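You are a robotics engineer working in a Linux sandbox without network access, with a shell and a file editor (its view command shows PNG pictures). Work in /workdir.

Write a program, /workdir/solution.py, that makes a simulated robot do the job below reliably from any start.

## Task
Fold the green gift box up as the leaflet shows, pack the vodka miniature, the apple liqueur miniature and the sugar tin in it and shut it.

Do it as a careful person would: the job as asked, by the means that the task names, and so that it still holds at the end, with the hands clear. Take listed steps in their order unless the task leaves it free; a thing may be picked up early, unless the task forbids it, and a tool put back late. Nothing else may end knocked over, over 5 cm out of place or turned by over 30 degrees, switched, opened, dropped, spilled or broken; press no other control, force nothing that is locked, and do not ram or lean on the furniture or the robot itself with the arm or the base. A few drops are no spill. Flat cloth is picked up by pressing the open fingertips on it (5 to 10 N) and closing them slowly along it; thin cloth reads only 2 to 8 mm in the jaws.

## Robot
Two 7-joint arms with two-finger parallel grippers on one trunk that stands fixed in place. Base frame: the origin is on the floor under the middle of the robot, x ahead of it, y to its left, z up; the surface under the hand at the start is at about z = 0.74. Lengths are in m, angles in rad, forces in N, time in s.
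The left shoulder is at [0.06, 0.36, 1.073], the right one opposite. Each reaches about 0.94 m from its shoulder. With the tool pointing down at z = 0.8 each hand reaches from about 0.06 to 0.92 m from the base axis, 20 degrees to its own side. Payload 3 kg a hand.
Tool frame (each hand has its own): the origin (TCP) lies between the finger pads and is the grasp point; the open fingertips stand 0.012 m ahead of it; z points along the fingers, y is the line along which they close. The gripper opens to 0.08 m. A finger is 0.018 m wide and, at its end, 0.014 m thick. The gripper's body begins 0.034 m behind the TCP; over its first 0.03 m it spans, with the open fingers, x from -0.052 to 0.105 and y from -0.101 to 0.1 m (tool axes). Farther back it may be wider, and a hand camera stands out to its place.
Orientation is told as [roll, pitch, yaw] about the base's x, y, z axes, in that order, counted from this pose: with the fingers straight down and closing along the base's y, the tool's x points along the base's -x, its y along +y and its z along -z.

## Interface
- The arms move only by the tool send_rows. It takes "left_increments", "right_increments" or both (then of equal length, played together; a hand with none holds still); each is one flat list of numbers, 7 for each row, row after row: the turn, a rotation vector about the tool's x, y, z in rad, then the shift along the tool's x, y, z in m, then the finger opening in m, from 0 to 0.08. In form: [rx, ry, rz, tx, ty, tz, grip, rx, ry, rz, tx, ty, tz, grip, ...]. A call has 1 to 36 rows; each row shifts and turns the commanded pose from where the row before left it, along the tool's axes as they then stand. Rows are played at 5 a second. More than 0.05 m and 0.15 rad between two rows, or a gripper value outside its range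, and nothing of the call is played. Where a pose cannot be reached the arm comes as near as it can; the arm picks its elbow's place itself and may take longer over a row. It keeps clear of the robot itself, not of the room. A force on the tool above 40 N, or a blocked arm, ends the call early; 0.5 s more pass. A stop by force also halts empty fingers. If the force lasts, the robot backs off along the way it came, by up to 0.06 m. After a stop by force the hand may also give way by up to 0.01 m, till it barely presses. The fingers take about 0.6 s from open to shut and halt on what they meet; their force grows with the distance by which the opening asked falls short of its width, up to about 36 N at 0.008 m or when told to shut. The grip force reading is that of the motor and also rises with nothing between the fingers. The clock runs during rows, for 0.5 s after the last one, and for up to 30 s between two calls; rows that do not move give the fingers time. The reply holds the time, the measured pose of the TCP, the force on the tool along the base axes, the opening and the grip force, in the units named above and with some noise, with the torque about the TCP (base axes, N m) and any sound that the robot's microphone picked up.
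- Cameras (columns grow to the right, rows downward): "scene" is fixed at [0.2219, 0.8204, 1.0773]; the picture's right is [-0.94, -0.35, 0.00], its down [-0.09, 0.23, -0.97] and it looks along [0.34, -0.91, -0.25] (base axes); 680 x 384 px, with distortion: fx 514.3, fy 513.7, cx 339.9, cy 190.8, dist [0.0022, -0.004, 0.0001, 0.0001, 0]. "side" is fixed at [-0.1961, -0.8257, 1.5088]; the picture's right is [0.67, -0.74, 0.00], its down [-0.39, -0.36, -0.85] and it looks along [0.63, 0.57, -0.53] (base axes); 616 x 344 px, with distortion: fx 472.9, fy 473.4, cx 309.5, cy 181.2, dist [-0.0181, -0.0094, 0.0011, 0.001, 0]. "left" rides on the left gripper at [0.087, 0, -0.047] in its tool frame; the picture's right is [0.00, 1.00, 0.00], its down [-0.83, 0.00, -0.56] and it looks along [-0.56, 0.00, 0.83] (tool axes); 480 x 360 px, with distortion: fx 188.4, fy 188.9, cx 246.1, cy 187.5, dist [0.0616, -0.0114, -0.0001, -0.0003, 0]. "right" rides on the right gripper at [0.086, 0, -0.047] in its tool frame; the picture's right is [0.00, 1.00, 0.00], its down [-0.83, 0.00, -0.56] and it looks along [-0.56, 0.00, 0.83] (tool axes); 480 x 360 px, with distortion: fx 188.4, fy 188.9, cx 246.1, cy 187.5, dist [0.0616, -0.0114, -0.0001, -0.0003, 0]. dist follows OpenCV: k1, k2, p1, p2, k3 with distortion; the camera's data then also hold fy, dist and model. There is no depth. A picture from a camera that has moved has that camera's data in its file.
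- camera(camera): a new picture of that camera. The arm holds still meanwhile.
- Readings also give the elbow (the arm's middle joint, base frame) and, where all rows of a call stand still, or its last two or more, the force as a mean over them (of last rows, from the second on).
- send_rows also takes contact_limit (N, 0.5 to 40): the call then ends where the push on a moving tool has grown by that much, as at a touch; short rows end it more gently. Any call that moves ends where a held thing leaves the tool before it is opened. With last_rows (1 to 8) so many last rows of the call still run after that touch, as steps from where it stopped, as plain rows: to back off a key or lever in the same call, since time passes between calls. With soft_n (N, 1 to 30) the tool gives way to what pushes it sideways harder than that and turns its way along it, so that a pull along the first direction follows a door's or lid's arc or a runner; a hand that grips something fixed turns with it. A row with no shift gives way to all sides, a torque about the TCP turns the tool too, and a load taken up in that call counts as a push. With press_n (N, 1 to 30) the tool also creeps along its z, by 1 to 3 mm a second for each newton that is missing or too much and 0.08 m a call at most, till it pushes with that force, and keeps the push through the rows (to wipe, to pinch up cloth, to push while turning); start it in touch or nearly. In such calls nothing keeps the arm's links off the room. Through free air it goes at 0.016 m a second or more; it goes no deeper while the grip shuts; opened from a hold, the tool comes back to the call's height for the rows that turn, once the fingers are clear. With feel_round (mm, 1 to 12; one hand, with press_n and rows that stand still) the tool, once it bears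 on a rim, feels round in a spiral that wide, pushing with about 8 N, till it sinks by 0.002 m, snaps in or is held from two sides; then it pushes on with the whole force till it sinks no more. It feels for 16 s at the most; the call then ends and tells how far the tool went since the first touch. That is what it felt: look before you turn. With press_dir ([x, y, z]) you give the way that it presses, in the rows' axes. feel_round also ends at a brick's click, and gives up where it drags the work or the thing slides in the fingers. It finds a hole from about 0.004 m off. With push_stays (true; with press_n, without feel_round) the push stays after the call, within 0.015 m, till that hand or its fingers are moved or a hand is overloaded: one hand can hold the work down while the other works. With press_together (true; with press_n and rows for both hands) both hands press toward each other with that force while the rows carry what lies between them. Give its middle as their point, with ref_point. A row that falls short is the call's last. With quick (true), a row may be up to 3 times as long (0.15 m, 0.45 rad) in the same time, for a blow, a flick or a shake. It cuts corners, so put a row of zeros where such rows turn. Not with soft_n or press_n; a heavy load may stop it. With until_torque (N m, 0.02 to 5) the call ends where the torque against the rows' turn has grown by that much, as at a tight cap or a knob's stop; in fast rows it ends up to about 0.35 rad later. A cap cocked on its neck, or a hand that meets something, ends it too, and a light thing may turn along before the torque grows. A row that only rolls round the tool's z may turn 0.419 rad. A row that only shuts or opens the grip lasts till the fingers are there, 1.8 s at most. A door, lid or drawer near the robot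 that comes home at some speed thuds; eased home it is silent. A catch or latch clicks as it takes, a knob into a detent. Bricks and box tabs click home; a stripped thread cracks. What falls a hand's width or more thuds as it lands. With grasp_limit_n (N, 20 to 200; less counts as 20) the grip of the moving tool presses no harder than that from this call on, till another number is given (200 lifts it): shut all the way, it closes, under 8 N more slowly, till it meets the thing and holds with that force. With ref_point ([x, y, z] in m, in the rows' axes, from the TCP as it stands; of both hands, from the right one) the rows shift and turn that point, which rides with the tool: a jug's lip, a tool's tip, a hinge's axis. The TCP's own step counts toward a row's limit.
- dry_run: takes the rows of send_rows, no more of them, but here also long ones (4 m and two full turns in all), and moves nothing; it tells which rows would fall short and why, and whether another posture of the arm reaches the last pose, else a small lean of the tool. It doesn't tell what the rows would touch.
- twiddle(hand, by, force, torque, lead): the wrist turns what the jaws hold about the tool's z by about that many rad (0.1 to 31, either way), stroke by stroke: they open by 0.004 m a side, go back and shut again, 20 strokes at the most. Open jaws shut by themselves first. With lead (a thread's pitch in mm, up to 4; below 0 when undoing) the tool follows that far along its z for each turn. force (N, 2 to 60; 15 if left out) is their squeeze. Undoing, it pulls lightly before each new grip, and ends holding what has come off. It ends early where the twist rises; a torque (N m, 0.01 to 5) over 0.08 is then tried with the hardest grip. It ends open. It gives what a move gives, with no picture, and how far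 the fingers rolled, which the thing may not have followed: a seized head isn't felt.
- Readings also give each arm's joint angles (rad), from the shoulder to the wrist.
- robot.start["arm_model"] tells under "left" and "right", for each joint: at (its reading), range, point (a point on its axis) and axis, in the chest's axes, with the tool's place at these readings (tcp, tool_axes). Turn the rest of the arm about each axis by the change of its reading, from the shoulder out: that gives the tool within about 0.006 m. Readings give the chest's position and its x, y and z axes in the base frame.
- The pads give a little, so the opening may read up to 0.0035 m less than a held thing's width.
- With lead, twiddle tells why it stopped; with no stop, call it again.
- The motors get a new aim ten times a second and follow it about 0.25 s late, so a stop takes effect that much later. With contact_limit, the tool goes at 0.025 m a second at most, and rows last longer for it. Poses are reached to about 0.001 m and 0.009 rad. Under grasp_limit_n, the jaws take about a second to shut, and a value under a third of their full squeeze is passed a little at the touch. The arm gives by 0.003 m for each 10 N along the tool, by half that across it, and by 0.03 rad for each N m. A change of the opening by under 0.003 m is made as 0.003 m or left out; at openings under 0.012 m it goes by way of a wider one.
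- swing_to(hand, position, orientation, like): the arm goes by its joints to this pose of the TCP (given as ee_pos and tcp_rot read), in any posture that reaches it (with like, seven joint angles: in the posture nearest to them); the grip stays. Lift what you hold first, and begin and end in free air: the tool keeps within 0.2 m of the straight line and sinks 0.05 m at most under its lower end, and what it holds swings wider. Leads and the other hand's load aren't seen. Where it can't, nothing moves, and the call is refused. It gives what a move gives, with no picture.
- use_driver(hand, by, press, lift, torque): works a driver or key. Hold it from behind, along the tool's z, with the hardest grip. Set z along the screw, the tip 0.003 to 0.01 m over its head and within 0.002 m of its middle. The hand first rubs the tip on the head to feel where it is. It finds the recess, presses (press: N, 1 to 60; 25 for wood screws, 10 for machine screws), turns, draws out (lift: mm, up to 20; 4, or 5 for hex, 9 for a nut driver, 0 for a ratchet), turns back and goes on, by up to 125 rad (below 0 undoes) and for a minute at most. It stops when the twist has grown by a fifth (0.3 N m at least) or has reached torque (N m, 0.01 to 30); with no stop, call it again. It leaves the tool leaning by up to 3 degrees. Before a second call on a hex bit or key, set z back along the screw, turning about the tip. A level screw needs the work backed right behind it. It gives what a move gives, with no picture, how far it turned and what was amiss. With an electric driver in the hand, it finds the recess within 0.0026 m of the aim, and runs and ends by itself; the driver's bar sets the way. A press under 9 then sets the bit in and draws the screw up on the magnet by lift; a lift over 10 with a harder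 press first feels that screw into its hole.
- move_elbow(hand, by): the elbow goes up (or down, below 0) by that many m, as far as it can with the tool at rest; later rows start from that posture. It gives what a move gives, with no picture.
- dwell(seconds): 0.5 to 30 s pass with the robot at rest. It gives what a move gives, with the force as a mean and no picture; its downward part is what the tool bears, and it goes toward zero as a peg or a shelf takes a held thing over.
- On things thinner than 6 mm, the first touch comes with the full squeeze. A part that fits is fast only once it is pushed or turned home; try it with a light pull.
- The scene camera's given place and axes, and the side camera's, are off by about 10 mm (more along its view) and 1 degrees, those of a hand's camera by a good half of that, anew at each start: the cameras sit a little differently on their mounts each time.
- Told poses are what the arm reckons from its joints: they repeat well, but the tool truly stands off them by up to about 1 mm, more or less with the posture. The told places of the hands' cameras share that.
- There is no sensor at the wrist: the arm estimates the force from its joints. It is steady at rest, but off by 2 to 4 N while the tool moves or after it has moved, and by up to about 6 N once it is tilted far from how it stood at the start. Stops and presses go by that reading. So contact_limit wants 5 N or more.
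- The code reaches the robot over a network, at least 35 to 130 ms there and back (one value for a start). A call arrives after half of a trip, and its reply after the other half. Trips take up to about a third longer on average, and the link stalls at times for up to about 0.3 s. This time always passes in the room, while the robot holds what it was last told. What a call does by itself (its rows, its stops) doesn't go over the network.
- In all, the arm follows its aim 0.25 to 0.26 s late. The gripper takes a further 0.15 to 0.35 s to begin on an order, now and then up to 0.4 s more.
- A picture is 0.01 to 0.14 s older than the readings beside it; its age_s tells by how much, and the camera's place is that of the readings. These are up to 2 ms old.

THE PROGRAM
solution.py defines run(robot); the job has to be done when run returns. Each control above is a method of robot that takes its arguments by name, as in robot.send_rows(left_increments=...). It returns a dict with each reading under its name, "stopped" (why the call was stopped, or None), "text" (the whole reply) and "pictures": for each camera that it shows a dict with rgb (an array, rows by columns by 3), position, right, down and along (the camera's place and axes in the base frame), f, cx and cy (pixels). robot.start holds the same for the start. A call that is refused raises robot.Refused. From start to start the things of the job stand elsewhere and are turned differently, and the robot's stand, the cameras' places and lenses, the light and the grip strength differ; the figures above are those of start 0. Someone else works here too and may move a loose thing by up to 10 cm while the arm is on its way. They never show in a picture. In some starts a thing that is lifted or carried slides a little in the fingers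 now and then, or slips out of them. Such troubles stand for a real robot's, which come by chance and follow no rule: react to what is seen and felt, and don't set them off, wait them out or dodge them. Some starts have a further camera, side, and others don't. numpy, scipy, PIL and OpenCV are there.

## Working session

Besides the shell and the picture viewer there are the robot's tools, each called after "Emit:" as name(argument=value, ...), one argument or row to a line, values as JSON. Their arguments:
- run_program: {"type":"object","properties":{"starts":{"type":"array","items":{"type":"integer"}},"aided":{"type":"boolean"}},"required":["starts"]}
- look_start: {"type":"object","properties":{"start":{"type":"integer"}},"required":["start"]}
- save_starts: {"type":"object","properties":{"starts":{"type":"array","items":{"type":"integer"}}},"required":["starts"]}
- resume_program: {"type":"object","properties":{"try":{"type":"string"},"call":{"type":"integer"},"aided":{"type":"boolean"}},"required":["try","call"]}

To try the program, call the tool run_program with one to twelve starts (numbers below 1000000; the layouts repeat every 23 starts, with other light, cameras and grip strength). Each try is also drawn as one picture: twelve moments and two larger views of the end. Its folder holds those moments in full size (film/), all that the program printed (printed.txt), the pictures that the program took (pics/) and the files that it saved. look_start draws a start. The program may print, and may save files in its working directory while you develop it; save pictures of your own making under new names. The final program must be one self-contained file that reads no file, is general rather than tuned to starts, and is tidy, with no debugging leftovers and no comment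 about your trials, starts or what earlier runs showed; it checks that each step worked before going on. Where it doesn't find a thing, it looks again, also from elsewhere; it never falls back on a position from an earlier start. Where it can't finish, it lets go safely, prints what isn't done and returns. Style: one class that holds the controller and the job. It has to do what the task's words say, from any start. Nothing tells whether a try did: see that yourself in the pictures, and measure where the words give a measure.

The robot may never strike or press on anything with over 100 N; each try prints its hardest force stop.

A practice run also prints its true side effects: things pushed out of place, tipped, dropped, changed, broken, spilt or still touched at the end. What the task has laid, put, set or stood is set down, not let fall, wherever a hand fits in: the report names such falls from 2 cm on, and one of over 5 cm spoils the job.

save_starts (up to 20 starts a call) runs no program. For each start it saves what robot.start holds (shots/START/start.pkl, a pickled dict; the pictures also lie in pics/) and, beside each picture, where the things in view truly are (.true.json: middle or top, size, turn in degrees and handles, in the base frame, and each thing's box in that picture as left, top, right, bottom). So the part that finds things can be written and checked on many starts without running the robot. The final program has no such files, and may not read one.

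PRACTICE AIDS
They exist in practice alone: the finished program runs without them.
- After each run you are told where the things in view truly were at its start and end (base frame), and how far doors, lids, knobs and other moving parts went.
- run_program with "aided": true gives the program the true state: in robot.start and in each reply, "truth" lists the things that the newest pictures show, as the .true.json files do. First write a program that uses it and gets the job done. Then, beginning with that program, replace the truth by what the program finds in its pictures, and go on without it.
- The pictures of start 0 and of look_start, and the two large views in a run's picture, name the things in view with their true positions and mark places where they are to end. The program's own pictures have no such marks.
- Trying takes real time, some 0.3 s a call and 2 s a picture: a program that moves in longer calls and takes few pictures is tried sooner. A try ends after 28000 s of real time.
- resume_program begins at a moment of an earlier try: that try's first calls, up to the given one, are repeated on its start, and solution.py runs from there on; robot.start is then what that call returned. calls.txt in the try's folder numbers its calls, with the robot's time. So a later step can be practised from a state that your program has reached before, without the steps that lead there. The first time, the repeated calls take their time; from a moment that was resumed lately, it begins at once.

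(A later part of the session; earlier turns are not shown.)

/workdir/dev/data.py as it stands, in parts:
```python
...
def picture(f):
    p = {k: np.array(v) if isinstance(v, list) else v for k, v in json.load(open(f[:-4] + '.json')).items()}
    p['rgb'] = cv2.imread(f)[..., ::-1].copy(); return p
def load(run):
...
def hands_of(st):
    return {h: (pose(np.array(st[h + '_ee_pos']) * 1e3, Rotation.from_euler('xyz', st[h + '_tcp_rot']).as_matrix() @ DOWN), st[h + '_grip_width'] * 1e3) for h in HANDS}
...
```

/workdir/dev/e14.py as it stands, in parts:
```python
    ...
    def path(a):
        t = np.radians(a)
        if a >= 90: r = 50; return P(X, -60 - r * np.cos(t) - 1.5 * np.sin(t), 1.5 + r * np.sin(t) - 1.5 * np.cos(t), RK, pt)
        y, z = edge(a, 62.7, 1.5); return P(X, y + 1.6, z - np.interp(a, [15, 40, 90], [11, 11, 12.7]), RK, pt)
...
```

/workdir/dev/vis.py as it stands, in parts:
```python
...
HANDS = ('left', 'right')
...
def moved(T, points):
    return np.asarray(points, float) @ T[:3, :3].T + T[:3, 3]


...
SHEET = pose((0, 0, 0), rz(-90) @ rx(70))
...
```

View /workdir/v/m.png

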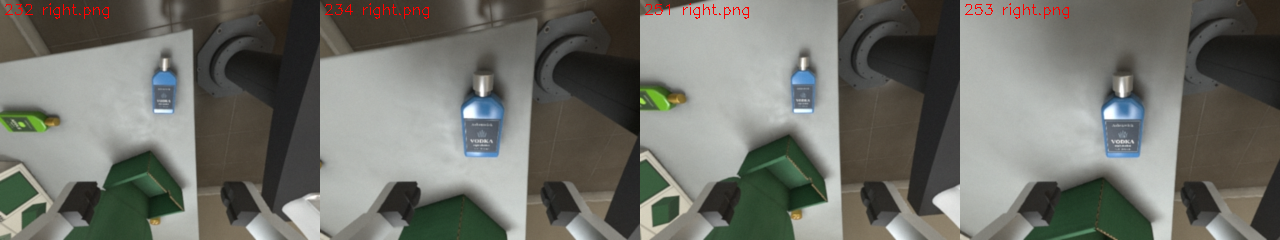

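Emit:
run_program(
  starts=[226,227,228,230,233,240],
)

```text
start 226: the program ran to its end; ended at 932 s after 444 calls; force stops 0; side effects: none; picture: runs/086_start226/film.png
truly, at the start (base frame, m): green gift box middle [0.466, 0.109, 0.741], turned -51.0 degrees; vodka miniature middle [0.515, -0.16, 0.75], turned -29.0 degrees; green gift box inside top [0.469, 0.111, 0.743], turned -51.0 degrees; apple liqueur miniature middle [0.651, -0.108, 0.75], turned 41.0 degrees; sugar tin middle [0.596, 0.414, 0.749], turned -49.0 degrees; green gift box right front ear middle [0.475, -0.048, 0.741], turned to -0.0 degrees (shut 90.0, open 0.0); green gift box right inner wall middle [0.594, -0.05, 0.741], turned to 0.0 degrees (shut 90.0, open 0.0); green gift box right wall top middle [0.573, -0.023, 0.741], turned to 0.0 degrees (shut 90.0, open 0.0); green gift box right outer wall middle [0.551, 0.004, 0.741], turned to 0.0 degrees (shut 90.0, open 0.0); green gift box left back ear middle [0.457, 0.265, 0.741], turned to 0.0 degrees (shut 90.0, open 0.0); green gift box right back ear middle [0.617, 0.067, 0.741], turned to 0.0 degrees (shut 90.0, open 0.0); green gift box left wall top middle [0.359, 0.24, 0.741], turned to 0.0 degrees (shut 90.0, open 0.0); green gift box left outer wall middle [0.381, 0.213, 0.741], turned to 0.0 degrees (shut 90.0, open 0.0); green gift box front wall middle [0.394, 0.05, 0.741], turned to 0.0 degrees (shut 90.0, open 0.0); green gift box left inner wall middle [0.337, 0.267, 0.741], turned to 0.0 degrees (shut 90.0, open 0.0); green gift box left lid wing middle [0.537, 0.315, 0.741], turned to 0.0 degrees (shut 90.0, open 0.0)
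truly, at the end (base frame, m): green gift box middle [0.455, 0.141, 0.741], turned -91.0 degrees; vodka miniature middle [0.456, 0.193, 0.753], turned -91.0 degrees; green gift box inside top [0.459, 0.141, 0.743], turned -91.0 degrees; apple liqueur miniature middle [0.452, 0.094, 0.753], turned 88.0 degrees; sugar tin middle [0.454, 0.139, 0.752], turned -50.0 degrees; green gift box left wall top middle [0.457, 0.241, 0.805], turned to 88.6 degrees (shut 90.0, open 0.0); green gift box left outer wall middle [0.457, 0.245, 0.773], turned to 89.6 degrees (shut 90.0, open 0.0); green gift box left lid wing middle [0.457, 0.233, 0.779], turned to 90.0 degrees (shut 90.0, open 0.0); green gift box left inner wall middle [0.457, 0.237, 0.774], turned to 90.8 degrees (shut 90.0, open 0.0); green gift box left front ear middle [0.423, 0.242, 0.772], turned to 89.5 degrees (shut 90.0, open 0.0); green gift box left back ear middle [0.49, 0.24, 0.771], turned to 89.6 degrees (shut 90.0, open 0.0); green gift box lid middle [0.455, 0.141, 0.802], turned to 91.0 degrees (shut 90.0, open 0.0); green gift box right wall top middle [0.452, 0.041, 0.805], turned to 90.1 degrees (shut 90.0, open 0.0); green gift box tuck flap middle [0.396, 0.142, 0.772], turned to 88.6 degrees (shut 90.0, open 0.0); green gift box front wall middle [0.393, 0.143, 0.773], turned to 89.2 degrees (shut 90.0, open 0.0); green gift box back wall middle [0.515, 0.139, 0.773], turned to 91.2 degrees (shut 90.0, open 0.0)
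truly, parts that move: green gift box right front ear turns from 90 (shut) to 0 (open) degrees: -0 at the start, -27.8 to 145.7 on the way, 89.5 at the end; green gift box right inner wall turns from 90 (shut) to 0 (open) degrees: 0 at the start, -1.2 to 119 on the way, 89.2 at the end; green gift box right wall top turns from 90 (shut) to 0 (open) degrees: 0 at the start, -1.8 to 99.4 on the way, 90.1 at the end; green gift box right outer wall turns from 90 (shut) to 0 (open) degrees: 0 at the start, -7.5 to 90.4 on the way, 89.6 at the end; green gift box left back ear turns from 90 (shut) to 0 (open) degrees: 0 at the start, 0 to 147.5 on the way, 89.6 at the end; green gift box right back ear turns from 90 (shut) to 0 (open) degrees: 0 at the start, 0 to 145.3 on the way, 89.5 at the end; green gift box left wall top turns from 90 (shut) to 0 (open) degrees: 0 at the start, -1.7 to 99.2 on the way, 88.6 at the end; green gift box left outer wall turns from 90 (shut) to 0 (open) degrees: 0 at the start, -7.3 to 90.4 on the way, 89.6 at the end
The box is folded, packed and shut.

start 227: the program ran to its end; ended at 1008 s after 500 calls; force stops 0; side effects: none; picture: runs/086_start227/film.png
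truly, at the start (base frame, m): green gift box middle [0.554, -0.059, 0.741], turned 70.0 degrees; vodka miniature middle [0.599, -0.337, 0.75], turned -93.0 degrees; green gift box inside top [0.55, -0.057, 0.743], turned 70.0 degrees; apple liqueur miniature middle [0.338, -0.18, 0.75], turned -97.0 degrees; sugar tin middle [0.75, 0.105, 0.749], turned 44.0 degrees; green gift box right back ear middle [0.511, 0.092, 0.741], turned to 0.0 degrees (shut 90.0, open 0.0); green gift box right lid wing middle [0.418, 0.113, 0.741], turned to 0.0 degrees (shut 90.0, open 0.0); green gift box back wall middle [0.466, -0.027, 0.741], turned to -0.0 degrees (shut 90.0, open 0.0); green gift box right outer wall middle [0.599, 0.068, 0.741], turned to 0.0 degrees (shut 90.0, open 0.0); green gift box lid middle [0.38, 0.004, 0.741], turned to -0.0 degrees (shut 90.0, open 0.0); green gift box right wall top middle [0.611, 0.101, 0.741], turned to 0.0 degrees (shut 90.0, open 0.0); green gift box right inner wall middle [0.623, 0.133, 0.741], turned to 0.0 degrees (shut 90.0, open 0.0); green gift box tuck flap middle [0.298, 0.034, 0.741], turned to -0.0 degrees (shut 90.0, open 0.0); green gift box left front ear middle [0.596, -0.21, 0.741], turned to -0.0 degrees (shut 90.0, open 0.0); green gift box right front ear middle [0.683, 0.03, 0.741], turned to -0.0 degrees (shut 90.0, open 0.0); green gift box left inner wall middle [0.484, -0.251, 0.741], turned to 0.0 degrees (shut 90.0, open 0.0)
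truly, at the end (base frame, m): green gift box middle [0.487, 0.036, 0.741], turned -84.0 degrees; vodka miniature middle [0.483, 0.086, 0.753], turned -83.0 degrees; green gift box inside top [0.491, 0.036, 0.743], turned -84.0 degrees; apple liqueur miniature middle [0.493, -0.012, 0.753], turned -84.0 degrees; sugar tin middle [0.487, 0.034, 0.752], turned 50.0 degrees; green gift box left wall top middle [0.478, 0.136, 0.805], turned to 88.5 degrees (shut 90.0, open 0.0); green gift box left outer wall middle [0.477, 0.139, 0.773], turned to 89.6 degrees (shut 90.0, open 0.0); green gift box left lid wing middle [0.479, 0.128, 0.779], turned to 89.1 degrees (shut 90.0, open 0.0); green gift box left inner wall middle [0.478, 0.132, 0.774], turned to 90.8 degrees (shut 90.0, open 0.0); green gift box left front ear middle [0.444, 0.132, 0.772], turned to 89.5 degrees (shut 90.0, open 0.0); green gift box left back ear middle [0.511, 0.139, 0.771], turned to 89.6 degrees (shut 90.0, open 0.0); green gift box lid middle [0.488, 0.036, 0.802], turned to 91.1 degrees (shut 90.0, open 0.0); green gift box right wall top middle [0.497, -0.064, 0.805], turned to 89.3 degrees (shut 90.0, open 0.0); green gift box tuck flap middle [0.429, 0.03, 0.772], turned to 88.5 degrees (shut 90.0, open 0.0); green gift box front wall middle [0.426, 0.03, 0.773], turned to 89.3 degrees (shut 90.0, open 0.0); green gift box back wall middle [0.548, 0.042, 0.773], turned to 91.1 degrees (shut 90.0, open 0.0)
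truly, parts that move: green gift box right back ear turns from 90 (shut) to 0 (open) degrees: 0 at the start, 0 to 145.3 on the way, 89.5 at the end; green gift box right lid wing turns from 90 (shut) to 0 (open) degrees: 0 at the start, 0 to 153.7 on the way, 90.7 at the end; green gift box back wall turns from 90 (shut) to 0 (open) degrees: -0 at the start, -0 to 91.2 on the way, 91.1 at the end; green gift box right outer wall turns from 90 (shut) to 0 (open) degrees: 0 at the start, -7.3 to 90.4 on the way, 89.6 at the end; green gift box lid turns from 90 (shut) to 0 (open) degrees: -0 at the start, -5.3 to 91.1 on the way, 91.1 at the end; green gift box right wall top turns from 90 (shut) to 0 (open) degrees: 0 at the start, -1.6 to 99.2 on the way, 89.3 at the end; green gift box right inner wall turns from 90 (shut) to 0 (open) degrees: 0 at the start, -1.1 to 113.4 on the way, 90 at the end; green gift box tuck flap turns from 90 (shut) to 0 (open) degrees: -0 at the start, -1.2 to 111.4 on the way, 88.5 at the end
The box is folded, packed and shut.

start 228: the program ran to its end; ended at 979 s after 467 calls; force stops 0; side effects: none; picture: runs/086_start228/film.png
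truly, at the start (base frame, m): green gift box middle [0.533, -0.091, 0.741], turned -124.0 degrees; vodka miniature middle [0.319, -0.316, 0.75], turned -153.0 degrees; green gift box inside top [0.536, -0.093, 0.743], turned -124.0 degrees; apple liqueur miniature middle [0.455, -0.368, 0.75], turned 140.0 degrees; sugar tin middle [0.716, 0.215, 0.749], turned 1.0 degrees; green gift box left front ear middle [0.529, 0.066, 0.741], turned to -0.0 degrees (shut 90.0, open 0.0); green gift box left inner wall middle [0.648, 0.078, 0.741], turned to 0.0 degrees (shut 90.0, open 0.0); green gift box left wall top middle [0.629, 0.049, 0.741], turned to 0.0 degrees (shut 90.0, open 0.0); green gift box left outer wall middle [0.609, 0.02, 0.741], turned to 0.0 degrees (shut 90.0, open 0.0); green gift box right inner wall middle [0.418, -0.259, 0.741], turned to 0.0 degrees (shut 90.0, open 0.0); green gift box right wall top middle [0.437, -0.231, 0.741], turned to 0.0 degrees (shut 90.0, open 0.0); green gift box right outer wall middle [0.457, -0.202, 0.741], turned to 0.0 degrees (shut 90.0, open 0.0); green gift box right back ear middle [0.537, -0.248, 0.741], turned to 0.0 degrees (shut 90.0, open 0.0); green gift box front wall middle [0.457, -0.039, 0.741], turned to 0.0 degrees (shut 90.0, open 0.0); green gift box left back ear middle [0.681, -0.038, 0.741], turned to 0.0 degrees (shut 90.0, open 0.0); green gift box right front ear middle [0.385, -0.144, 0.741], turned to -0.0 degrees (shut 90.0, open 0.0)
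truly, at the end (base frame, m): green gift box middle [0.475, 0.011, 0.741], turned -87.0 degrees; vodka miniature middle [0.473, 0.06, 0.753], turned 94.0 degrees; green gift box inside top [0.479, 0.012, 0.743], turned -87.0 degrees; apple liqueur miniature middle [0.477, -0.037, 0.753], turned 93.0 degrees; sugar tin middle [0.475, 0.01, 0.752], turned 9.0 degrees; green gift box left wall top middle [0.47, 0.111, 0.805], turned to 88.0 degrees (shut 90.0, open 0.0); green gift box left outer wall middle [0.47, 0.115, 0.773], turned to 89.6 degrees (shut 90.0, open 0.0); green gift box left lid wing middle [0.471, 0.103, 0.779], turned to 91.0 degrees (shut 90.0, open 0.0); green gift box left inner wall middle [0.47, 0.108, 0.774], turned to 91.4 degrees (shut 90.0, open 0.0); green gift box left front ear middle [0.435, 0.11, 0.772], turned to 89.5 degrees (shut 90.0, open 0.0); green gift box left back ear middle [0.503, 0.113, 0.771], turned to 89.6 degrees (shut 90.0, open 0.0); green gift box lid middle [0.475, 0.011, 0.802], turned to 91.2 degrees (shut 90.0, open 0.0); green gift box right wall top middle [0.48, -0.089, 0.805], turned to 88.6 degrees (shut 90.0, open 0.0); green gift box tuck flap middle [0.416, 0.008, 0.772], turned to 88.4 degrees (shut 90.0, open 0.0); green gift box front wall middle [0.413, 0.008, 0.773], turned to 89.3 degrees (shut 90.0, open 0.0); green gift box back wall middle [0.536, 0.014, 0.773], turned to 91.0 degrees (shut 90.0, open 0.0)
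truly, parts that move: green gift box left front ear turns from 90 (shut) to 0 (open) degrees: -0 at the start, -35 to 145.1 on the way, 89.5 at the end; green gift box left inner wall turns from 90 (shut) to 0 (open) degrees: 0 at the start, -1 to 119.7 on the way, 91.4 at the end; green gift box left wall top turns from 90 (shut) to 0 (open) degrees: 0 at the start, -1.6 to 99 on the way, 88 at the end; green gift box left outer wall turns from 90 (shut) to 0 (open) degrees: 0 at the start, -7.1 to 90.4 on the way, 89.6 at the end; green gift box right inner wall turns from 90 (shut) to 0 (open) degrees: 0 at the start, -1.2 to 116.1 on the way, 90.8 at the end; green gift box right wall top turns from 90 (shut) to 0 (open) degrees: 0 at the start, -1.8 to 99 on the way, 88.6 at the end; green gift box right outer wall turns from 90 (shut) to 0 (open) degrees: 0 at the start, -7.5 to 90.4 on the way, 89.6 at the end; green gift box right back ear turns from 90 (shut) to 0 (open) degrees: 0 at the start, 0 to 147.5 on the way, 89.5 at the end
Could not pack the apple liqueur miniature: stopped in row 12 (right hand): the held thing left the tool; the commanded pose is now the measured one
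The box is folded, packed and shut.

start 230: the program ran to its end; ended at 1025 s after 493 calls; force stops 0; side effects: none; picture: runs/086_start230/film.png
truly, at the start (base frame, m): green gift box middle [0.609, 0.087, 0.741], turned 177.0 degrees; vodka miniature middle [0.418, -0.301, 0.75], turned 7.0 degrees; green gift box inside top [0.609, 0.083, 0.743], turned 177.0 degrees; apple liqueur miniature middle [0.411, -0.168, 0.75], turned 66.0 degrees; sugar tin middle [0.715, 0.314, 0.749], turned -162.0 degrees; green gift box right front ear middle [0.486, 0.184, 0.741], turned to -0.0 degrees (shut 90.0, open 0.0); green gift box front wall middle [0.613, 0.179, 0.741], turned to 0.0 degrees (shut 90.0, open 0.0); green gift box tuck flap middle [0.597, -0.185, 0.741], turned to -0.0 degrees (shut 90.0, open 0.0); green gift box right outer wall middle [0.474, 0.093, 0.741], turned to 0.0 degrees (shut 90.0, open 0.0); green gift box right wall top middle [0.439, 0.094, 0.741], turned to 0.0 degrees (shut 90.0, open 0.0); green gift box lid middle [0.6, -0.098, 0.741], turned to -0.0 degrees (shut 90.0, open 0.0); green gift box right inner wall middle [0.405, 0.096, 0.741], turned to 0.0 degrees (shut 90.0, open 0.0); green gift box left lid wing middle [0.716, -0.104, 0.741], turned to 0.0 degrees (shut 90.0, open 0.0); green gift box left front ear middle [0.74, 0.173, 0.741], turned to -0.0 degrees (shut 90.0, open 0.0); green gift box right lid wing middle [0.485, -0.093, 0.741], turned to 0.0 degrees (shut 90.0, open 0.0); green gift box right back ear middle [0.477, 0.001, 0.741], turned to 0.0 degrees (shut 90.0, open 0.0)
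truly, at the end (base frame, m): green gift box middle [0.518, 0.114, 0.741], turned -96.0 degrees; vodka miniature middle [0.526, 0.163, 0.753], turned -95.0 degrees; green gift box inside top [0.522, 0.114, 0.743], turned -96.0 degrees; apple liqueur miniature middle [0.516, 0.065, 0.753], turned 84.0 degrees; sugar tin middle [0.517, 0.113, 0.752], turned -103.0 degrees; green gift box left wall top middle [0.528, 0.214, 0.805], turned to 89.8 degrees (shut 90.0, open 0.0); green gift box left outer wall middle [0.528, 0.217, 0.773], turned to 89.6 degrees (shut 90.0, open 0.0); green gift box left lid wing middle [0.528, 0.206, 0.779], turned to 89.5 degrees (shut 90.0, open 0.0); green gift box left front ear middle [0.494, 0.217, 0.772], turned to 89.5 degrees (shut 90.0, open 0.0); green gift box left inner wall middle [0.528, 0.21, 0.774], turned to 89.6 degrees (shut 90.0, open 0.0); green gift box left back ear middle [0.561, 0.21, 0.771], turned to 89.6 degrees (shut 90.0, open 0.0); green gift box lid middle [0.519, 0.114, 0.802], turned to 91.1 degrees (shut 90.0, open 0.0); green gift box right wall top middle [0.508, 0.014, 0.805], turned to 88.2 degrees (shut 90.0, open 0.0); green gift box tuck flap middle [0.46, 0.12, 0.772], turned to 88.5 degrees (shut 90.0, open 0.0); green gift box front wall middle [0.457, 0.12, 0.773], turned to 89.3 degrees (shut 90.0, open 0.0); green gift box back wall middle [0.579, 0.108, 0.773], turned to 91.1 degrees (shut 90.0, open 0.0)
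truly, parts that move: green gift box right front ear turns from 90 (shut) to 0 (open) degrees: -0 at the start, -27.8 to 147.5 on the way, 89.5 at the end; green gift box front wall turns from 90 (shut) to 0 (open) degrees: 0 at the start, 0 to 148.2 on the way, 89.3 at the end; green gift box tuck flap turns from 90 (shut) to 0 (open) degrees: -0 at the start, -0.9 to 111 on the way, 88.5 at the end; green gift box right outer wall turns from 90 (shut) to 0 (open) degrees: 0 at the start, -7.8 to 90.4 on the way, 89.6 at the end; green gift box right wall top turns from 90 (shut) to 0 (open) degrees: 0 at the start, -1.8 to 99.1 on the way, 88.2 at the end; green gift box lid turns from 90 (shut) to 0 (open) degrees: -0 at the start, -5 to 91.1 on the way, 91.1 at the end; green gift box right inner wall turns from 90 (shut) to 0 (open) degrees: 0 at the start, -1.2 to 117.8 on the way, 91.1 at the end; green gift box left lid wing turns from 90 (shut) to 0 (open) degrees: 0 at the start, 0 to 151.4 on the way, 89.5 at the end
Could not lay the blank out: the sugar tin is not between the fingers
The box is folded, packed and shut.

start 233: the program ran to its end; ended at 1043 s after 506 calls; force stops 0; side effects: none; picture: runs/086_start233/film.png
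truly, at the start (base frame, m): green gift box middle [0.383, -0.113, 0.741], turned -93.0 degrees; vodka miniature middle [0.303, -0.418, 0.75], turned 75.0 degrees; green gift box inside top [0.387, -0.114, 0.743], turned -93.0 degrees; apple liqueur miniature middle [0.514, -0.389, 0.75], turned 63.0 degrees; sugar tin middle [0.583, 0.087, 0.749], turned -23.0 degrees; green gift box left back ear middle [0.48, 0.01, 0.741], turned to 0.0 degrees (shut 90.0, open 0.0); green gift box left lid wing middle [0.573, -0.007, 0.741], turned to 0.0 degrees (shut 90.0, open 0.0); green gift box left wall top middle [0.391, 0.056, 0.741], turned to 0.0 degrees (shut 90.0, open 0.0); green gift box left outer wall middle [0.389, 0.021, 0.741], turned to 0.0 degrees (shut 90.0, open 0.0); green gift box left inner wall middle [0.392, 0.091, 0.741], turned to 0.0 degrees (shut 90.0, open 0.0); green gift box back wall middle [0.476, -0.118, 0.741], turned to -0.0 degrees (shut 90.0, open 0.0); green gift box lid middle [0.567, -0.122, 0.741], turned to -0.0 degrees (shut 90.0, open 0.0); green gift box right inner wall middle [0.373, -0.317, 0.741], turned to 0.0 degrees (shut 90.0, open 0.0); green gift box tuck flap middle [0.655, -0.126, 0.741], turned to -0.0 degrees (shut 90.0, open 0.0); green gift box right wall top middle [0.375, -0.283, 0.741], turned to 0.0 degrees (shut 90.0, open 0.0); green gift box left front ear middle [0.297, 0.018, 0.741], turned to -0.0 degrees (shut 90.0, open 0.0)
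truly, at the end (base frame, m): green gift box middle [0.464, 0.068, 0.741], turned -84.0 degrees; vodka miniature middle [0.461, 0.117, 0.753], turned 97.0 degrees; green gift box inside top [0.468, 0.068, 0.743], turned -84.0 degrees; apple liqueur miniature middle [0.469, 0.021, 0.753], turned 95.0 degrees; sugar tin middle [0.464, 0.066, 0.752], turned -18.0 degrees; green gift box left wall top middle [0.455, 0.167, 0.805], turned to 88.5 degrees (shut 90.0, open 0.0); green gift box left outer wall middle [0.454, 0.171, 0.773], turned to 89.6 degrees (shut 90.0, open 0.0); green gift box left lid wing middle [0.456, 0.159, 0.779], turned to 89.5 degrees (shut 90.0, open 0.0); green gift box left inner wall middle [0.455, 0.163, 0.774], turned to 90.8 degrees (shut 90.0, open 0.0); green gift box left front ear middle [0.421, 0.164, 0.772], turned to 89.5 degrees (shut 90.0, open 0.0); green gift box left back ear middle [0.488, 0.17, 0.771], turned to 89.6 degrees (shut 90.0, open 0.0); green gift box right wall top middle [0.474, -0.032, 0.805], turned to 88.6 degrees (shut 90.0, open 0.0); green gift box lid middle [0.465, 0.068, 0.802], turned to 91.1 degrees (shut 90.0, open 0.0); green gift box front wall middle [0.403, 0.062, 0.773], turned to 89.2 degrees (shut 90.0, open 0.0); green gift box back wall middle [0.525, 0.073, 0.773], turned to 91.1 degrees (shut 90.0, open 0.0); green gift box right outer wall middle [0.475, -0.036, 0.773], turned to 89.6 degrees (shut 90.0, open 0.0)
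truly, parts that move: green gift box left back ear turns from 90 (shut) to 0 (open) degrees: 0 at the start, 0 to 146.5 on the way, 89.6 at the end; green gift box left lid wing turns from 90 (shut) to 0 (open) degrees: 0 at the start, 0 to 151.3 on the way, 89.5 at the end; green gift box left wall top turns from 90 (shut) to 0 (open) degrees: 0 at the start, -1.6 to 99 on the way, 88.5 at the end; green gift box left outer wall turns from 90 (shut) to 0 (open) degrees: 0 at the start, -7.3 to 90.4 on the way, 89.6 at the end; green gift box left inner wall turns from 90 (shut) to 0 (open) degrees: 0 at the start, -1 to 119.1 on the way, 90.8 at the end; green gift box back wall turns from 90 (shut) to 0 (open) degrees: -0 at the start, -0.1 to 91.2 on the way, 91.1 at the end; green gift box lid turns from 90 (shut) to 0 (open) degrees: -0 at the start, -4.2 to 91.1 on the way, 91.1 at the end; green gift box right inner wall turns from 90 (shut) to 0 (open) degrees: 0 at the start, -1.1 to 117.3 on the way, 90.8 at the end
Could not pack the vodka miniature: stopped in row 5 (right hand): the held thing left the tool; the commanded pose is now the measured one
The box is folded, packed and shut.

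start 240: the program ran to its end; ended at 916 s after 451 calls; force stops 0; side effects: none; picture: runs/086_start240/film.png
truly, at the start (base frame, m): green gift box middle [0.568, 0.02, 0.741], turned -27.0 degrees; vodka miniature middle [0.467, -0.19, 0.75], turned 92.0 degrees; green gift box inside top [0.57, 0.023, 0.743], turned -27.0 degrees; apple liqueur miniature middle [0.612, -0.195, 0.75], turned -113.0 degrees; sugar tin middle [0.572, 0.376, 0.749], turned -139.0 degrees; green gift box front wall middle [0.525, -0.063, 0.741], turned to 0.0 degrees (shut 90.0, open 0.0); green gift box right front ear middle [0.639, -0.12, 0.741], turned to -0.0 degrees (shut 90.0, open 0.0); green gift box left lid wing middle [0.55, 0.237, 0.741], turned to 0.0 degrees (shut 90.0, open 0.0); green gift box left back ear middle [0.497, 0.159, 0.741], turned to 0.0 degrees (shut 90.0, open 0.0); green gift box back wall middle [0.61, 0.102, 0.741], turned to -0.0 degrees (shut 90.0, open 0.0); green gift box lid middle [0.652, 0.183, 0.741], turned to -0.0 degrees (shut 90.0, open 0.0); green gift box left outer wall middle [0.448, 0.081, 0.741], turned to 0.0 degrees (shut 90.0, open 0.0); green gift box left front ear middle [0.412, -0.003, 0.741], turned to -0.0 degrees (shut 90.0, open 0.0); green gift box left wall top middle [0.417, 0.098, 0.741], turned to 0.0 degrees (shut 90.0, open 0.0); green gift box tuck flap middle [0.693, 0.261, 0.741], turned to -0.0 degrees (shut 90.0, open 0.0); green gift box left inner wall middle [0.386, 0.113, 0.741], turned to 0.0 degrees (shut 90.0, open 0.0)
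truly, at the end (base frame, m): green gift box middle [0.465, 0.107, 0.741], turned -90.0 degrees; vodka miniature middle [0.468, 0.157, 0.753], turned 90.0 degrees; green gift box inside top [0.469, 0.107, 0.743], turned -90.0 degrees; apple liqueur miniature middle [0.467, 0.058, 0.753], turned -91.0 degrees; sugar tin middle [0.466, 0.105, 0.752], turned -139.0 degrees; green gift box left wall top middle [0.466, 0.207, 0.805], turned to 88.6 degrees (shut 90.0, open 0.0); green gift box left outer wall middle [0.466, 0.211, 0.773], turned to 89.6 degrees (shut 90.0, open 0.0); green gift box left lid wing middle [0.466, 0.199, 0.779], turned to 89.3 degrees (shut 90.0, open 0.0); green gift box left front ear middle [0.431, 0.207, 0.772], turned to 89.5 degrees (shut 90.0, open 0.0); green gift box left inner wall middle [0.466, 0.204, 0.774], turned to 90.8 degrees (shut 90.0, open 0.0); green gift box left back ear middle [0.499, 0.207, 0.771], turned to 89.6 degrees (shut 90.0, open 0.0); green gift box lid middle [0.466, 0.107, 0.802], turned to 91.1 degrees (shut 90.0, open 0.0); green gift box right wall top middle [0.465, 0.007, 0.805], turned to 88.9 degrees (shut 90.0, open 0.0); green gift box tuck flap middle [0.407, 0.107, 0.772], turned to 88.5 degrees (shut 90.0, open 0.0); green gift box front wall middle [0.403, 0.107, 0.773], turned to 89.2 degrees (shut 90.0, open 0.0); green gift box back wall middle [0.526, 0.107, 0.773], turned to 91.1 degrees (shut 90.0, open 0.0)
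truly, parts that move: green gift box front wall turns from 90 (shut) to 0 (open) degrees: 0 at the start, 0 to 148.3 on the way, 89.2 at the end; green gift box right front ear turns from 90 (shut) to 0 (open) degrees: -0 at the start, -27.8 to 144.9 on the way, 89.5 at the end; green gift box left lid wing turns from 90 (shut) to 0 (open) degrees: 0 at the start, 0 to 151.2 on the way, 89.3 at the end; green gift box left back ear turns from 90 (shut) to 0 (open) degrees: 0 at the start, 0 to 146.2 on the way, 89.6 at the end; green gift box back wall turns from 90 (shut) to 0 (open) degrees: -0 at the start, -0 to 91.2 on the way, 91.1 at the end; green gift box lid turns from 90 (shut) to 0 (open) degrees: -0 at the start, -5 to 91.1 on the way, 91.1 at the end; green gift box left outer wall turns from 90 (shut) to 0 (open) degrees: 0 at the start, -6.9 to 90.4 on the way, 89.6 at the end; green gift box left front ear turns from 90 (shut) to 0 (open) degrees: -0 at the start, -27.8 to 146.6 on the way, 89.5 at the end
The box is folded, packed and shut.
```

```bash
cd /workdir; python3 - <<'EOF'
import sys; sys.path.insert(0,'/workdir/dev')
from data import *
best=[]
for run in [d.split('/')[-1] for d in sorted(glob.glob('/workdir/runs/07[45]*'))]:
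    st=pickle.load(open(f'/workdir/runs/{run}/after_0.pkl','rb')); L=st['leaflet']@SHEET
    for o in load(run):
        if o['camera'] not in HANDS: continue
        p=picture(o['file']) if False else None
        H=hands_of(o['state'])[o['camera']][0]
        c=moved(L,(0,140,0)); e=moved(H,(87,0,-47)); d=c-e; a=H[:3,:3]@(-.56,0,.83)
        if d@a/np.linalg.norm(d)>0.8: best.append((np.linalg.norm(d),run,o['n']))
print(sorted(best)[:5])
fs=glob.glob('/workdir/shots/*/pics/*scene.png')+glob.glob('/workdir/shots/*/pics/*side.png'); print(len(fs)); print([f for f in glob.glob('/workdir/v/*') if 'leaf' in f])
EOF
```

```text
[(np.float64(437.1525192010555), '075_start126', 385), (np.float64(442.4071509434225), '075_start119', 283), (np.float64(443.88766676057685), '074_start104', 364), (np.float64(445.44222126231233), '075_start119', 331), (np.float64(448.570693686747), '074_start101', 320)]
78
['/workdir/v/leaf.png']<stdin>:5: DeprecationWarning: Pickle, copy, and deepcopy support will be removed from itertools in Python 3.14.
```

View /workdir/v/leaf.png

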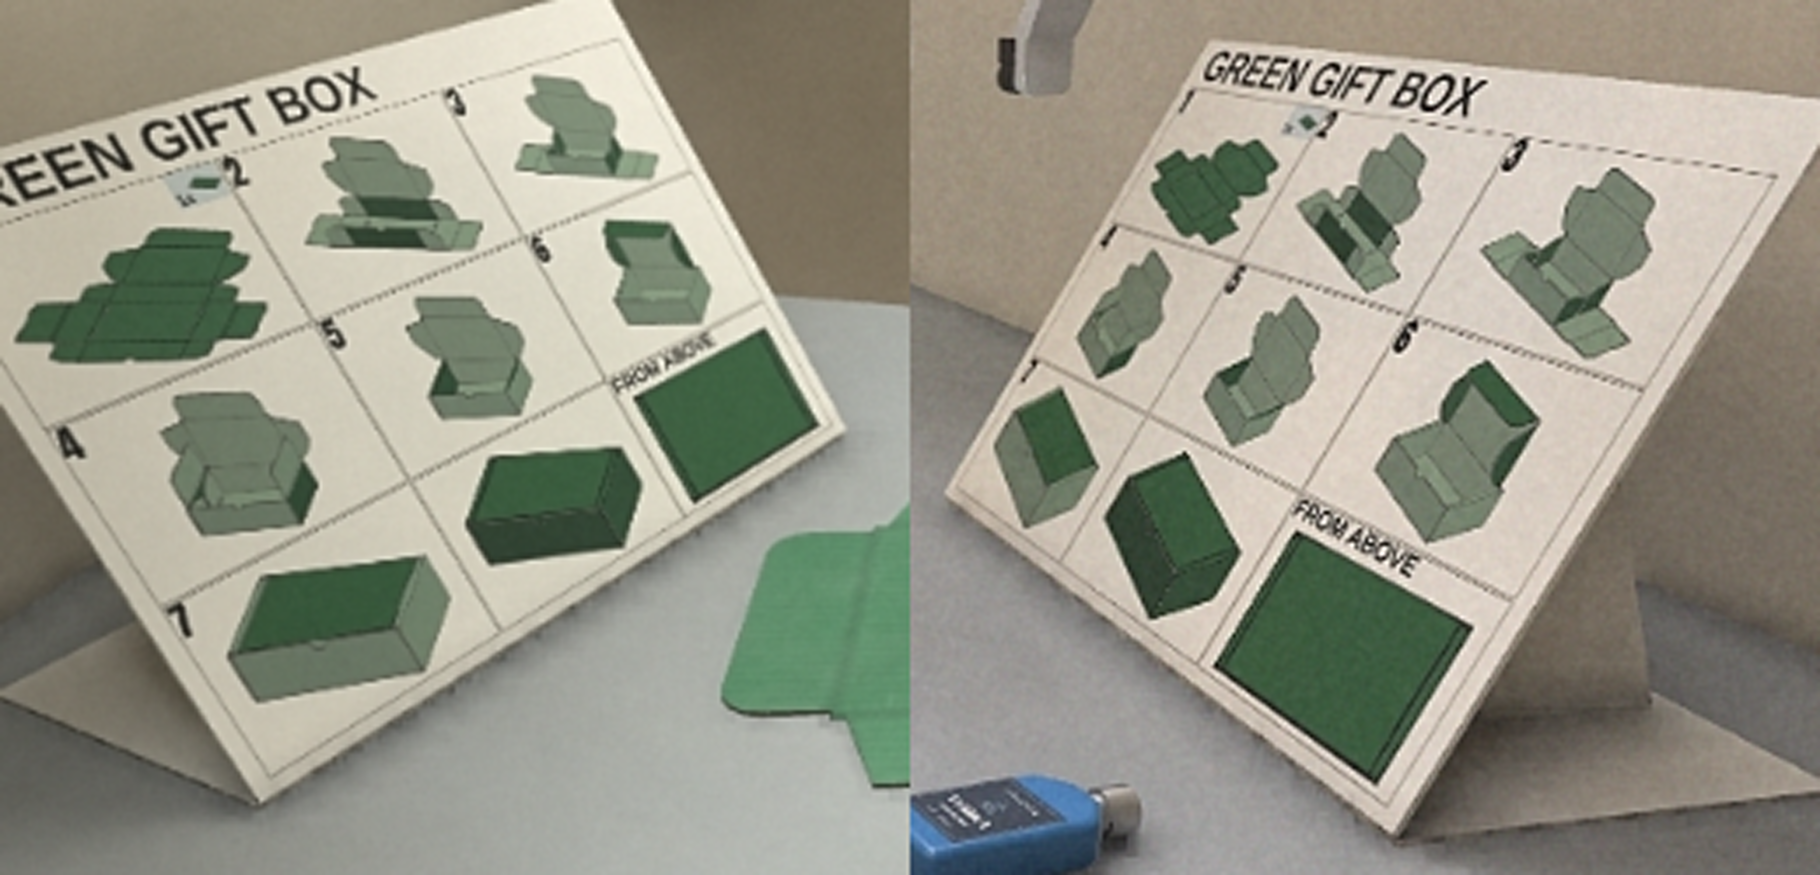

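```bash
cd /workdir; cmp solution.py dev/solution_085.py && echo same
```

```text
same
```

Emit:
run_program(
  starts=[223,225,229,231,232,234,235,236,237,238,239],
)

```text
start 223: the program ran to its end; ended at 876 s after 425 calls; force stops 0; side effects: none; picture: runs/087_start223/film.png
truly, at the start (base frame, m): green gift box middle [0.479, 0.112, 0.741], turned -75.0 degrees; vodka miniature middle [0.741, -0.074, 0.75], turned -29.0 degrees; green gift box inside top [0.482, 0.113, 0.743], turned -75.0 degrees; apple liqueur miniature middle [0.506, -0.212, 0.75], turned -107.0 degrees; sugar tin middle [0.622, 0.403, 0.749], turned 28.0 degrees; green gift box left inner wall middle [0.426, 0.309, 0.741], turned to 0.0 degrees (shut 90.0, open 0.0); green gift box left wall top middle [0.435, 0.276, 0.741], turned to 0.0 degrees (shut 90.0, open 0.0); green gift box left outer wall middle [0.444, 0.243, 0.741], turned to 0.0 degrees (shut 90.0, open 0.0); green gift box left back ear middle [0.535, 0.259, 0.741], turned to 0.0 degrees (shut 90.0, open 0.0); green gift box left front ear middle [0.357, 0.212, 0.741], turned to -0.0 degrees (shut 90.0, open 0.0); green gift box left lid wing middle [0.628, 0.271, 0.741], turned to 0.0 degrees (shut 90.0, open 0.0); green gift box back wall middle [0.569, 0.136, 0.741], turned to -0.0 degrees (shut 90.0, open 0.0); green gift box right inner wall middle [0.531, -0.085, 0.741], turned to 0.0 degrees (shut 90.0, open 0.0); green gift box front wall middle [0.389, 0.088, 0.741], turned to 0.0 degrees (shut 90.0, open 0.0); green gift box right back ear middle [0.6, 0.012, 0.741], turned to 0.0 degrees (shut 90.0, open 0.0); green gift box right wall top middle [0.522, -0.052, 0.741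], turned to 0.0 degrees (shut 90.0, open 0.0)
truly, at the end (base frame, m): green gift box middle [0.473, 0.099, 0.741], turned -89.0 degrees; vodka miniature middle [0.471, 0.15, 0.753], turned -89.0 degrees; green gift box inside top [0.477, 0.099, 0.743], turned -89.0 degrees; apple liqueur miniature middle [0.475, 0.052, 0.753], turned -90.0 degrees; sugar tin middle [0.472, 0.098, 0.752], turned 28.0 degrees; green gift box left wall top middle [0.472, 0.199, 0.805], turned to 89.0 degrees (shut 90.0, open 0.0); green gift box left outer wall middle [0.471, 0.203, 0.773], turned to 89.6 degrees (shut 90.0, open 0.0); green gift box left lid wing middle [0.472, 0.191, 0.779], turned to 89.8 degrees (shut 90.0, open 0.0); green gift box left inner wall middle [0.472, 0.195, 0.774], turned to 90.4 degrees (shut 90.0, open 0.0); green gift box left front ear middle [0.437, 0.199, 0.772], turned to 89.5 degrees (shut 90.0, open 0.0); green gift box left back ear middle [0.505, 0.2, 0.771], turned to 89.6 degrees (shut 90.0, open 0.0); green gift box right wall top middle [0.475, -0.001, 0.805], turned to 90.0 degrees (shut 90.0, open 0.0); green gift box lid middle [0.474, 0.099, 0.802], turned to 91.0 degrees (shut 90.0, open 0.0); green gift box tuck flap middle [0.415, 0.098, 0.772], turned to 88.6 degrees (shut 90.0, open 0.0); green gift box front wall middle [0.412, 0.098, 0.773], turned to 89.2 degrees (shut 90.0, open 0.0); green gift box back wall middle [0.534, 0.1, 0.773], turned to 91.2 degrees (shut 90.0, open 0.0)
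truly, parts that move: green gift box left inner wall turns from 90 (shut) to 0 (open) degrees: 0 at the start, -1 to 113.7 on the way, 90.4 at the end; green gift box left wall top turns from 90 (shut) to 0 (open) degrees: 0 at the start, -1.5 to 99.4 on the way, 89 at the end; green gift box left outer wall turns from 90 (shut) to 0 (open) degrees: 0 at the start, -7 to 90.4 on the way, 89.6 at the end; green gift box left back ear turns from 90 (shut) to 0 (open) degrees: 0 at the start, 0 to 146.8 on the way, 89.6 at the end; green gift box left front ear turns from 90 (shut) to 0 (open) degrees: -0 at the start, -28.7 to 145.9 on the way, 89.5 at the end; green gift box left lid wing turns from 90 (shut) to 0 (open) degrees: 0 at the start, 0 to 152 on the way, 89.8 at the end; green gift box back wall turns from 90 (shut) to 0 (open) degrees: -0 at the start, -0.3 to 91.2 on the way, 91.2 at the end; green gift box right inner wall turns from 90 (shut) to 0 (open) degrees: 0 at the start, -1 to 112.6 on the way, 89.3 at the end
The box is folded, packed and shut.

start 225: the program ran to its end; ended at 873 s after 421 calls; force stops 0; side effects: none; picture: runs/087_start225/film.png
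truly, at the start (base frame, m): green gift box middle [0.527, 0.01, 0.741], turned -107.0 degrees; vodka miniature middle [0.395, -0.251, 0.75], turned 137.0 degrees; green gift box inside top [0.531, 0.009, 0.743], turned -107.0 degrees; apple liqueur miniature middle [0.617, -0.219, 0.75], turned -60.0 degrees; sugar tin middle [0.645, 0.323, 0.749], turned -124.0 degrees; green gift box right inner wall middle [0.467, -0.185, 0.741], turned to 0.0 degrees (shut 90.0, open 0.0); green gift box right wall top middle [0.477, -0.152, 0.741], turned to 0.0 degrees (shut 90.0, open 0.0); green gift box right back ear middle [0.577, -0.138, 0.741], turned to 0.0 degrees (shut 90.0, open 0.0); green gift box right outer wall middle [0.487, -0.119, 0.741], turned to 0.0 degrees (shut 90.0, open 0.0); green gift box right lid wing middle [0.67, -0.154, 0.741], turned to 0.0 degrees (shut 90.0, open 0.0); green gift box left inner wall middle [0.587, 0.206, 0.741], turned to 0.0 degrees (shut 90.0, open 0.0); green gift box left wall top middle [0.577, 0.173, 0.741], turned to 0.0 degrees (shut 90.0, open 0.0); green gift box right front ear middle [0.402, -0.084, 0.741], turned to -0.0 degrees (shut 90.0, open 0.0); green gift box left outer wall middle [0.567, 0.14, 0.741], turned to 0.0 degrees (shut 90.0, open 0.0); green gift box left back ear middle [0.652, 0.105, 0.741], turned to 0.0 degrees (shut 90.0, open 0.0); green gift box left front ear middle [0.477, 0.159, 0.741], turned to -0.0 degrees (shut 90.0, open 0.0)
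truly, at the end (base frame, m): green gift box middle [0.511, 0.057, 0.741], turned -89.0 degrees; vodka miniature middle [0.511, 0.107, 0.753], turned 92.0 degrees; green gift box inside top [0.515, 0.057, 0.743], turned -89.0 degrees; apple liqueur miniature middle [0.514, 0.008, 0.753], turned -88.0 degrees; sugar tin middle [0.512, 0.054, 0.752], turned -123.0 degrees; green gift box left wall top middle [0.51, 0.157, 0.805], turned to 88.8 degrees (shut 90.0, open 0.0); green gift box left outer wall middle [0.51, 0.16, 0.773], turned to 89.6 degrees (shut 90.0, open 0.0); green gift box left lid wing middle [0.51, 0.149, 0.779], turned to 89.2 degrees (shut 90.0, open 0.0); green gift box left inner wall middle [0.51, 0.153, 0.774], turned to 90.5 degrees (shut 90.0, open 0.0); green gift box left front ear middle [0.476, 0.156, 0.772], turned to 89.5 degrees (shut 90.0, open 0.0); green gift box left back ear middle [0.543, 0.157, 0.771], turned to 89.6 degrees (shut 90.0, open 0.0); green gift box lid middle [0.512, 0.057, 0.802], turned to 91.1 degrees (shut 90.0, open 0.0); green gift box right wall top middle [0.513, -0.043, 0.804], turned to 91.0 degrees (shut 90.0, open 0.0); green gift box tuck flap middle [0.453, 0.056, 0.772], turned to 88.5 degrees (shut 90.0, open 0.0); green gift box front wall middle [0.45, 0.056, 0.773], turned to 89.2 degrees (shut 90.0, open 0.0); green gift box back wall middle [0.572, 0.058, 0.773], turned to 91.1 degrees (shut 90.0, open 0.0)
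truly, parts that move: green gift box right inner wall turns from 90 (shut) to 0 (open) degrees: 0 at the start, -1.1 to 113 on the way, 88.3 at the end; green gift box right wall top turns from 90 (shut) to 0 (open) degrees: 0 at the start, -1.6 to 99.4 on the way, 91 at the end; green gift box right back ear turns from 90 (shut) to 0 (open) degrees: 0 at the start, 0 to 145.5 on the way, 89.5 at the end; green gift box right outer wall turns from 90 (shut) to 0 (open) degrees: 0 at the start, -7.2 to 90.4 on the way, 89.6 at the end; green gift box right lid wing turns from 90 (shut) to 0 (open) degrees: 0 at the start, 0 to 151.3 on the way, 89.3 at the end; green gift box left inner wall turns from 90 (shut) to 0 (open) degrees: 0 at the start, -1 to 115.2 on the way, 90.5 at the end; green gift box left wall top turns from 90 (shut) to 0 (open) degrees: 0 at the start, -1.6 to 99.3 on the way, 88.8 at the end; green gift box right front ear turns from 90 (shut) to 0 (open) degrees: -0 at the start, -30.1 to 146.1 on the way, 89.5 at the end
The box is folded, packed and shut.

start 229: the program ran to its end; ended at 921 s after 450 calls; force stops 0; side effects: none; picture: runs/087_start229/film.png
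truly, at the start (base frame, m): green gift box middle [0.477, 0.067, 0.741], turned -93.0 degrees; vodka miniature middle [0.439, -0.247, 0.75], turned -108.0 degrees; green gift box inside top [0.481, 0.067, 0.743], turned -93.0 degrees; apple liqueur miniature middle [0.673, -0.192, 0.75], turned 126.0 degrees; sugar tin middle [0.775, 0.191, 0.749], turned -144.0 degrees; green gift box left back ear middle [0.576, 0.189, 0.741], turned to 0.0 degrees (shut 90.0, open 0.0); green gift box left lid wing middle [0.669, 0.171, 0.741], turned to 0.0 degrees (shut 90.0, open 0.0); green gift box left outer wall middle [0.485, 0.202, 0.741], turned to 0.0 degrees (shut 90.0, open 0.0); green gift box back wall middle [0.57, 0.061, 0.741], turned to -0.0 degrees (shut 90.0, open 0.0); green gift box left wall top middle [0.487, 0.236, 0.741], turned to 0.0 degrees (shut 90.0, open 0.0); green gift box lid middle [0.661, 0.056, 0.741], turned to -0.0 degrees (shut 90.0, open 0.0); green gift box left inner wall middle [0.489, 0.271, 0.741], turned to 0.0 degrees (shut 90.0, open 0.0); green gift box tuck flap middle [0.749, 0.051, 0.741], turned to -0.0 degrees (shut 90.0, open 0.0); green gift box right inner wall middle [0.465, -0.137, 0.741], turned to 0.0 degrees (shut 90.0, open 0.0); green gift box left front ear middle [0.393, 0.199, 0.741], turned to -0.0 degrees (shut 90.0, open 0.0); green gift box right back ear middle [0.561, -0.066, 0.741], turned to 0.0 degrees (shut 90.0, open 0.0)
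truly, at the end (base frame, m): green gift box middle [0.46, 0.059, 0.741], turned -90.0 degrees; vodka miniature middle [0.459, 0.108, 0.753], turned -91.0 degrees; green gift box inside top [0.464, 0.059, 0.743], turned -90.0 degrees; apple liqueur miniature middle [0.46, 0.011, 0.753], turned 89.0 degrees; sugar tin middle [0.459, 0.057, 0.752], turned -85.0 degrees; green gift box left wall top middle [0.46, 0.159, 0.805], turned to 88.5 degrees (shut 90.0, open 0.0); green gift box left outer wall middle [0.46, 0.162, 0.773], turned to 89.6 degrees (shut 90.0, open 0.0); green gift box left lid wing middle [0.461, 0.151, 0.779], turned to 89.8 degrees (shut 90.0, open 0.0); green gift box left front ear middle [0.426, 0.159, 0.772], turned to 89.5 degrees (shut 90.0, open 0.0); green gift box left inner wall middle [0.46, 0.155, 0.774], turned to 90.9 degrees (shut 90.0, open 0.0); green gift box left back ear middle [0.494, 0.159, 0.771], turned to 89.6 degrees (shut 90.0, open 0.0); green gift box right wall top middle [0.46, -0.042, 0.805], turned to 88.6 degrees (shut 90.0, open 0.0); green gift box lid middle [0.461, 0.059, 0.802], turned to 91.1 degrees (shut 90.0, open 0.0); green gift box tuck flap middle [0.401, 0.059, 0.772], turned to 88.5 degrees (shut 90.0, open 0.0); green gift box front wall middle [0.398, 0.059, 0.773], turned to 89.3 degrees (shut 90.0, open 0.0); green gift box back wall middle [0.521, 0.059, 0.773], turned to 91.1 degrees (shut 90.0, open 0.0)
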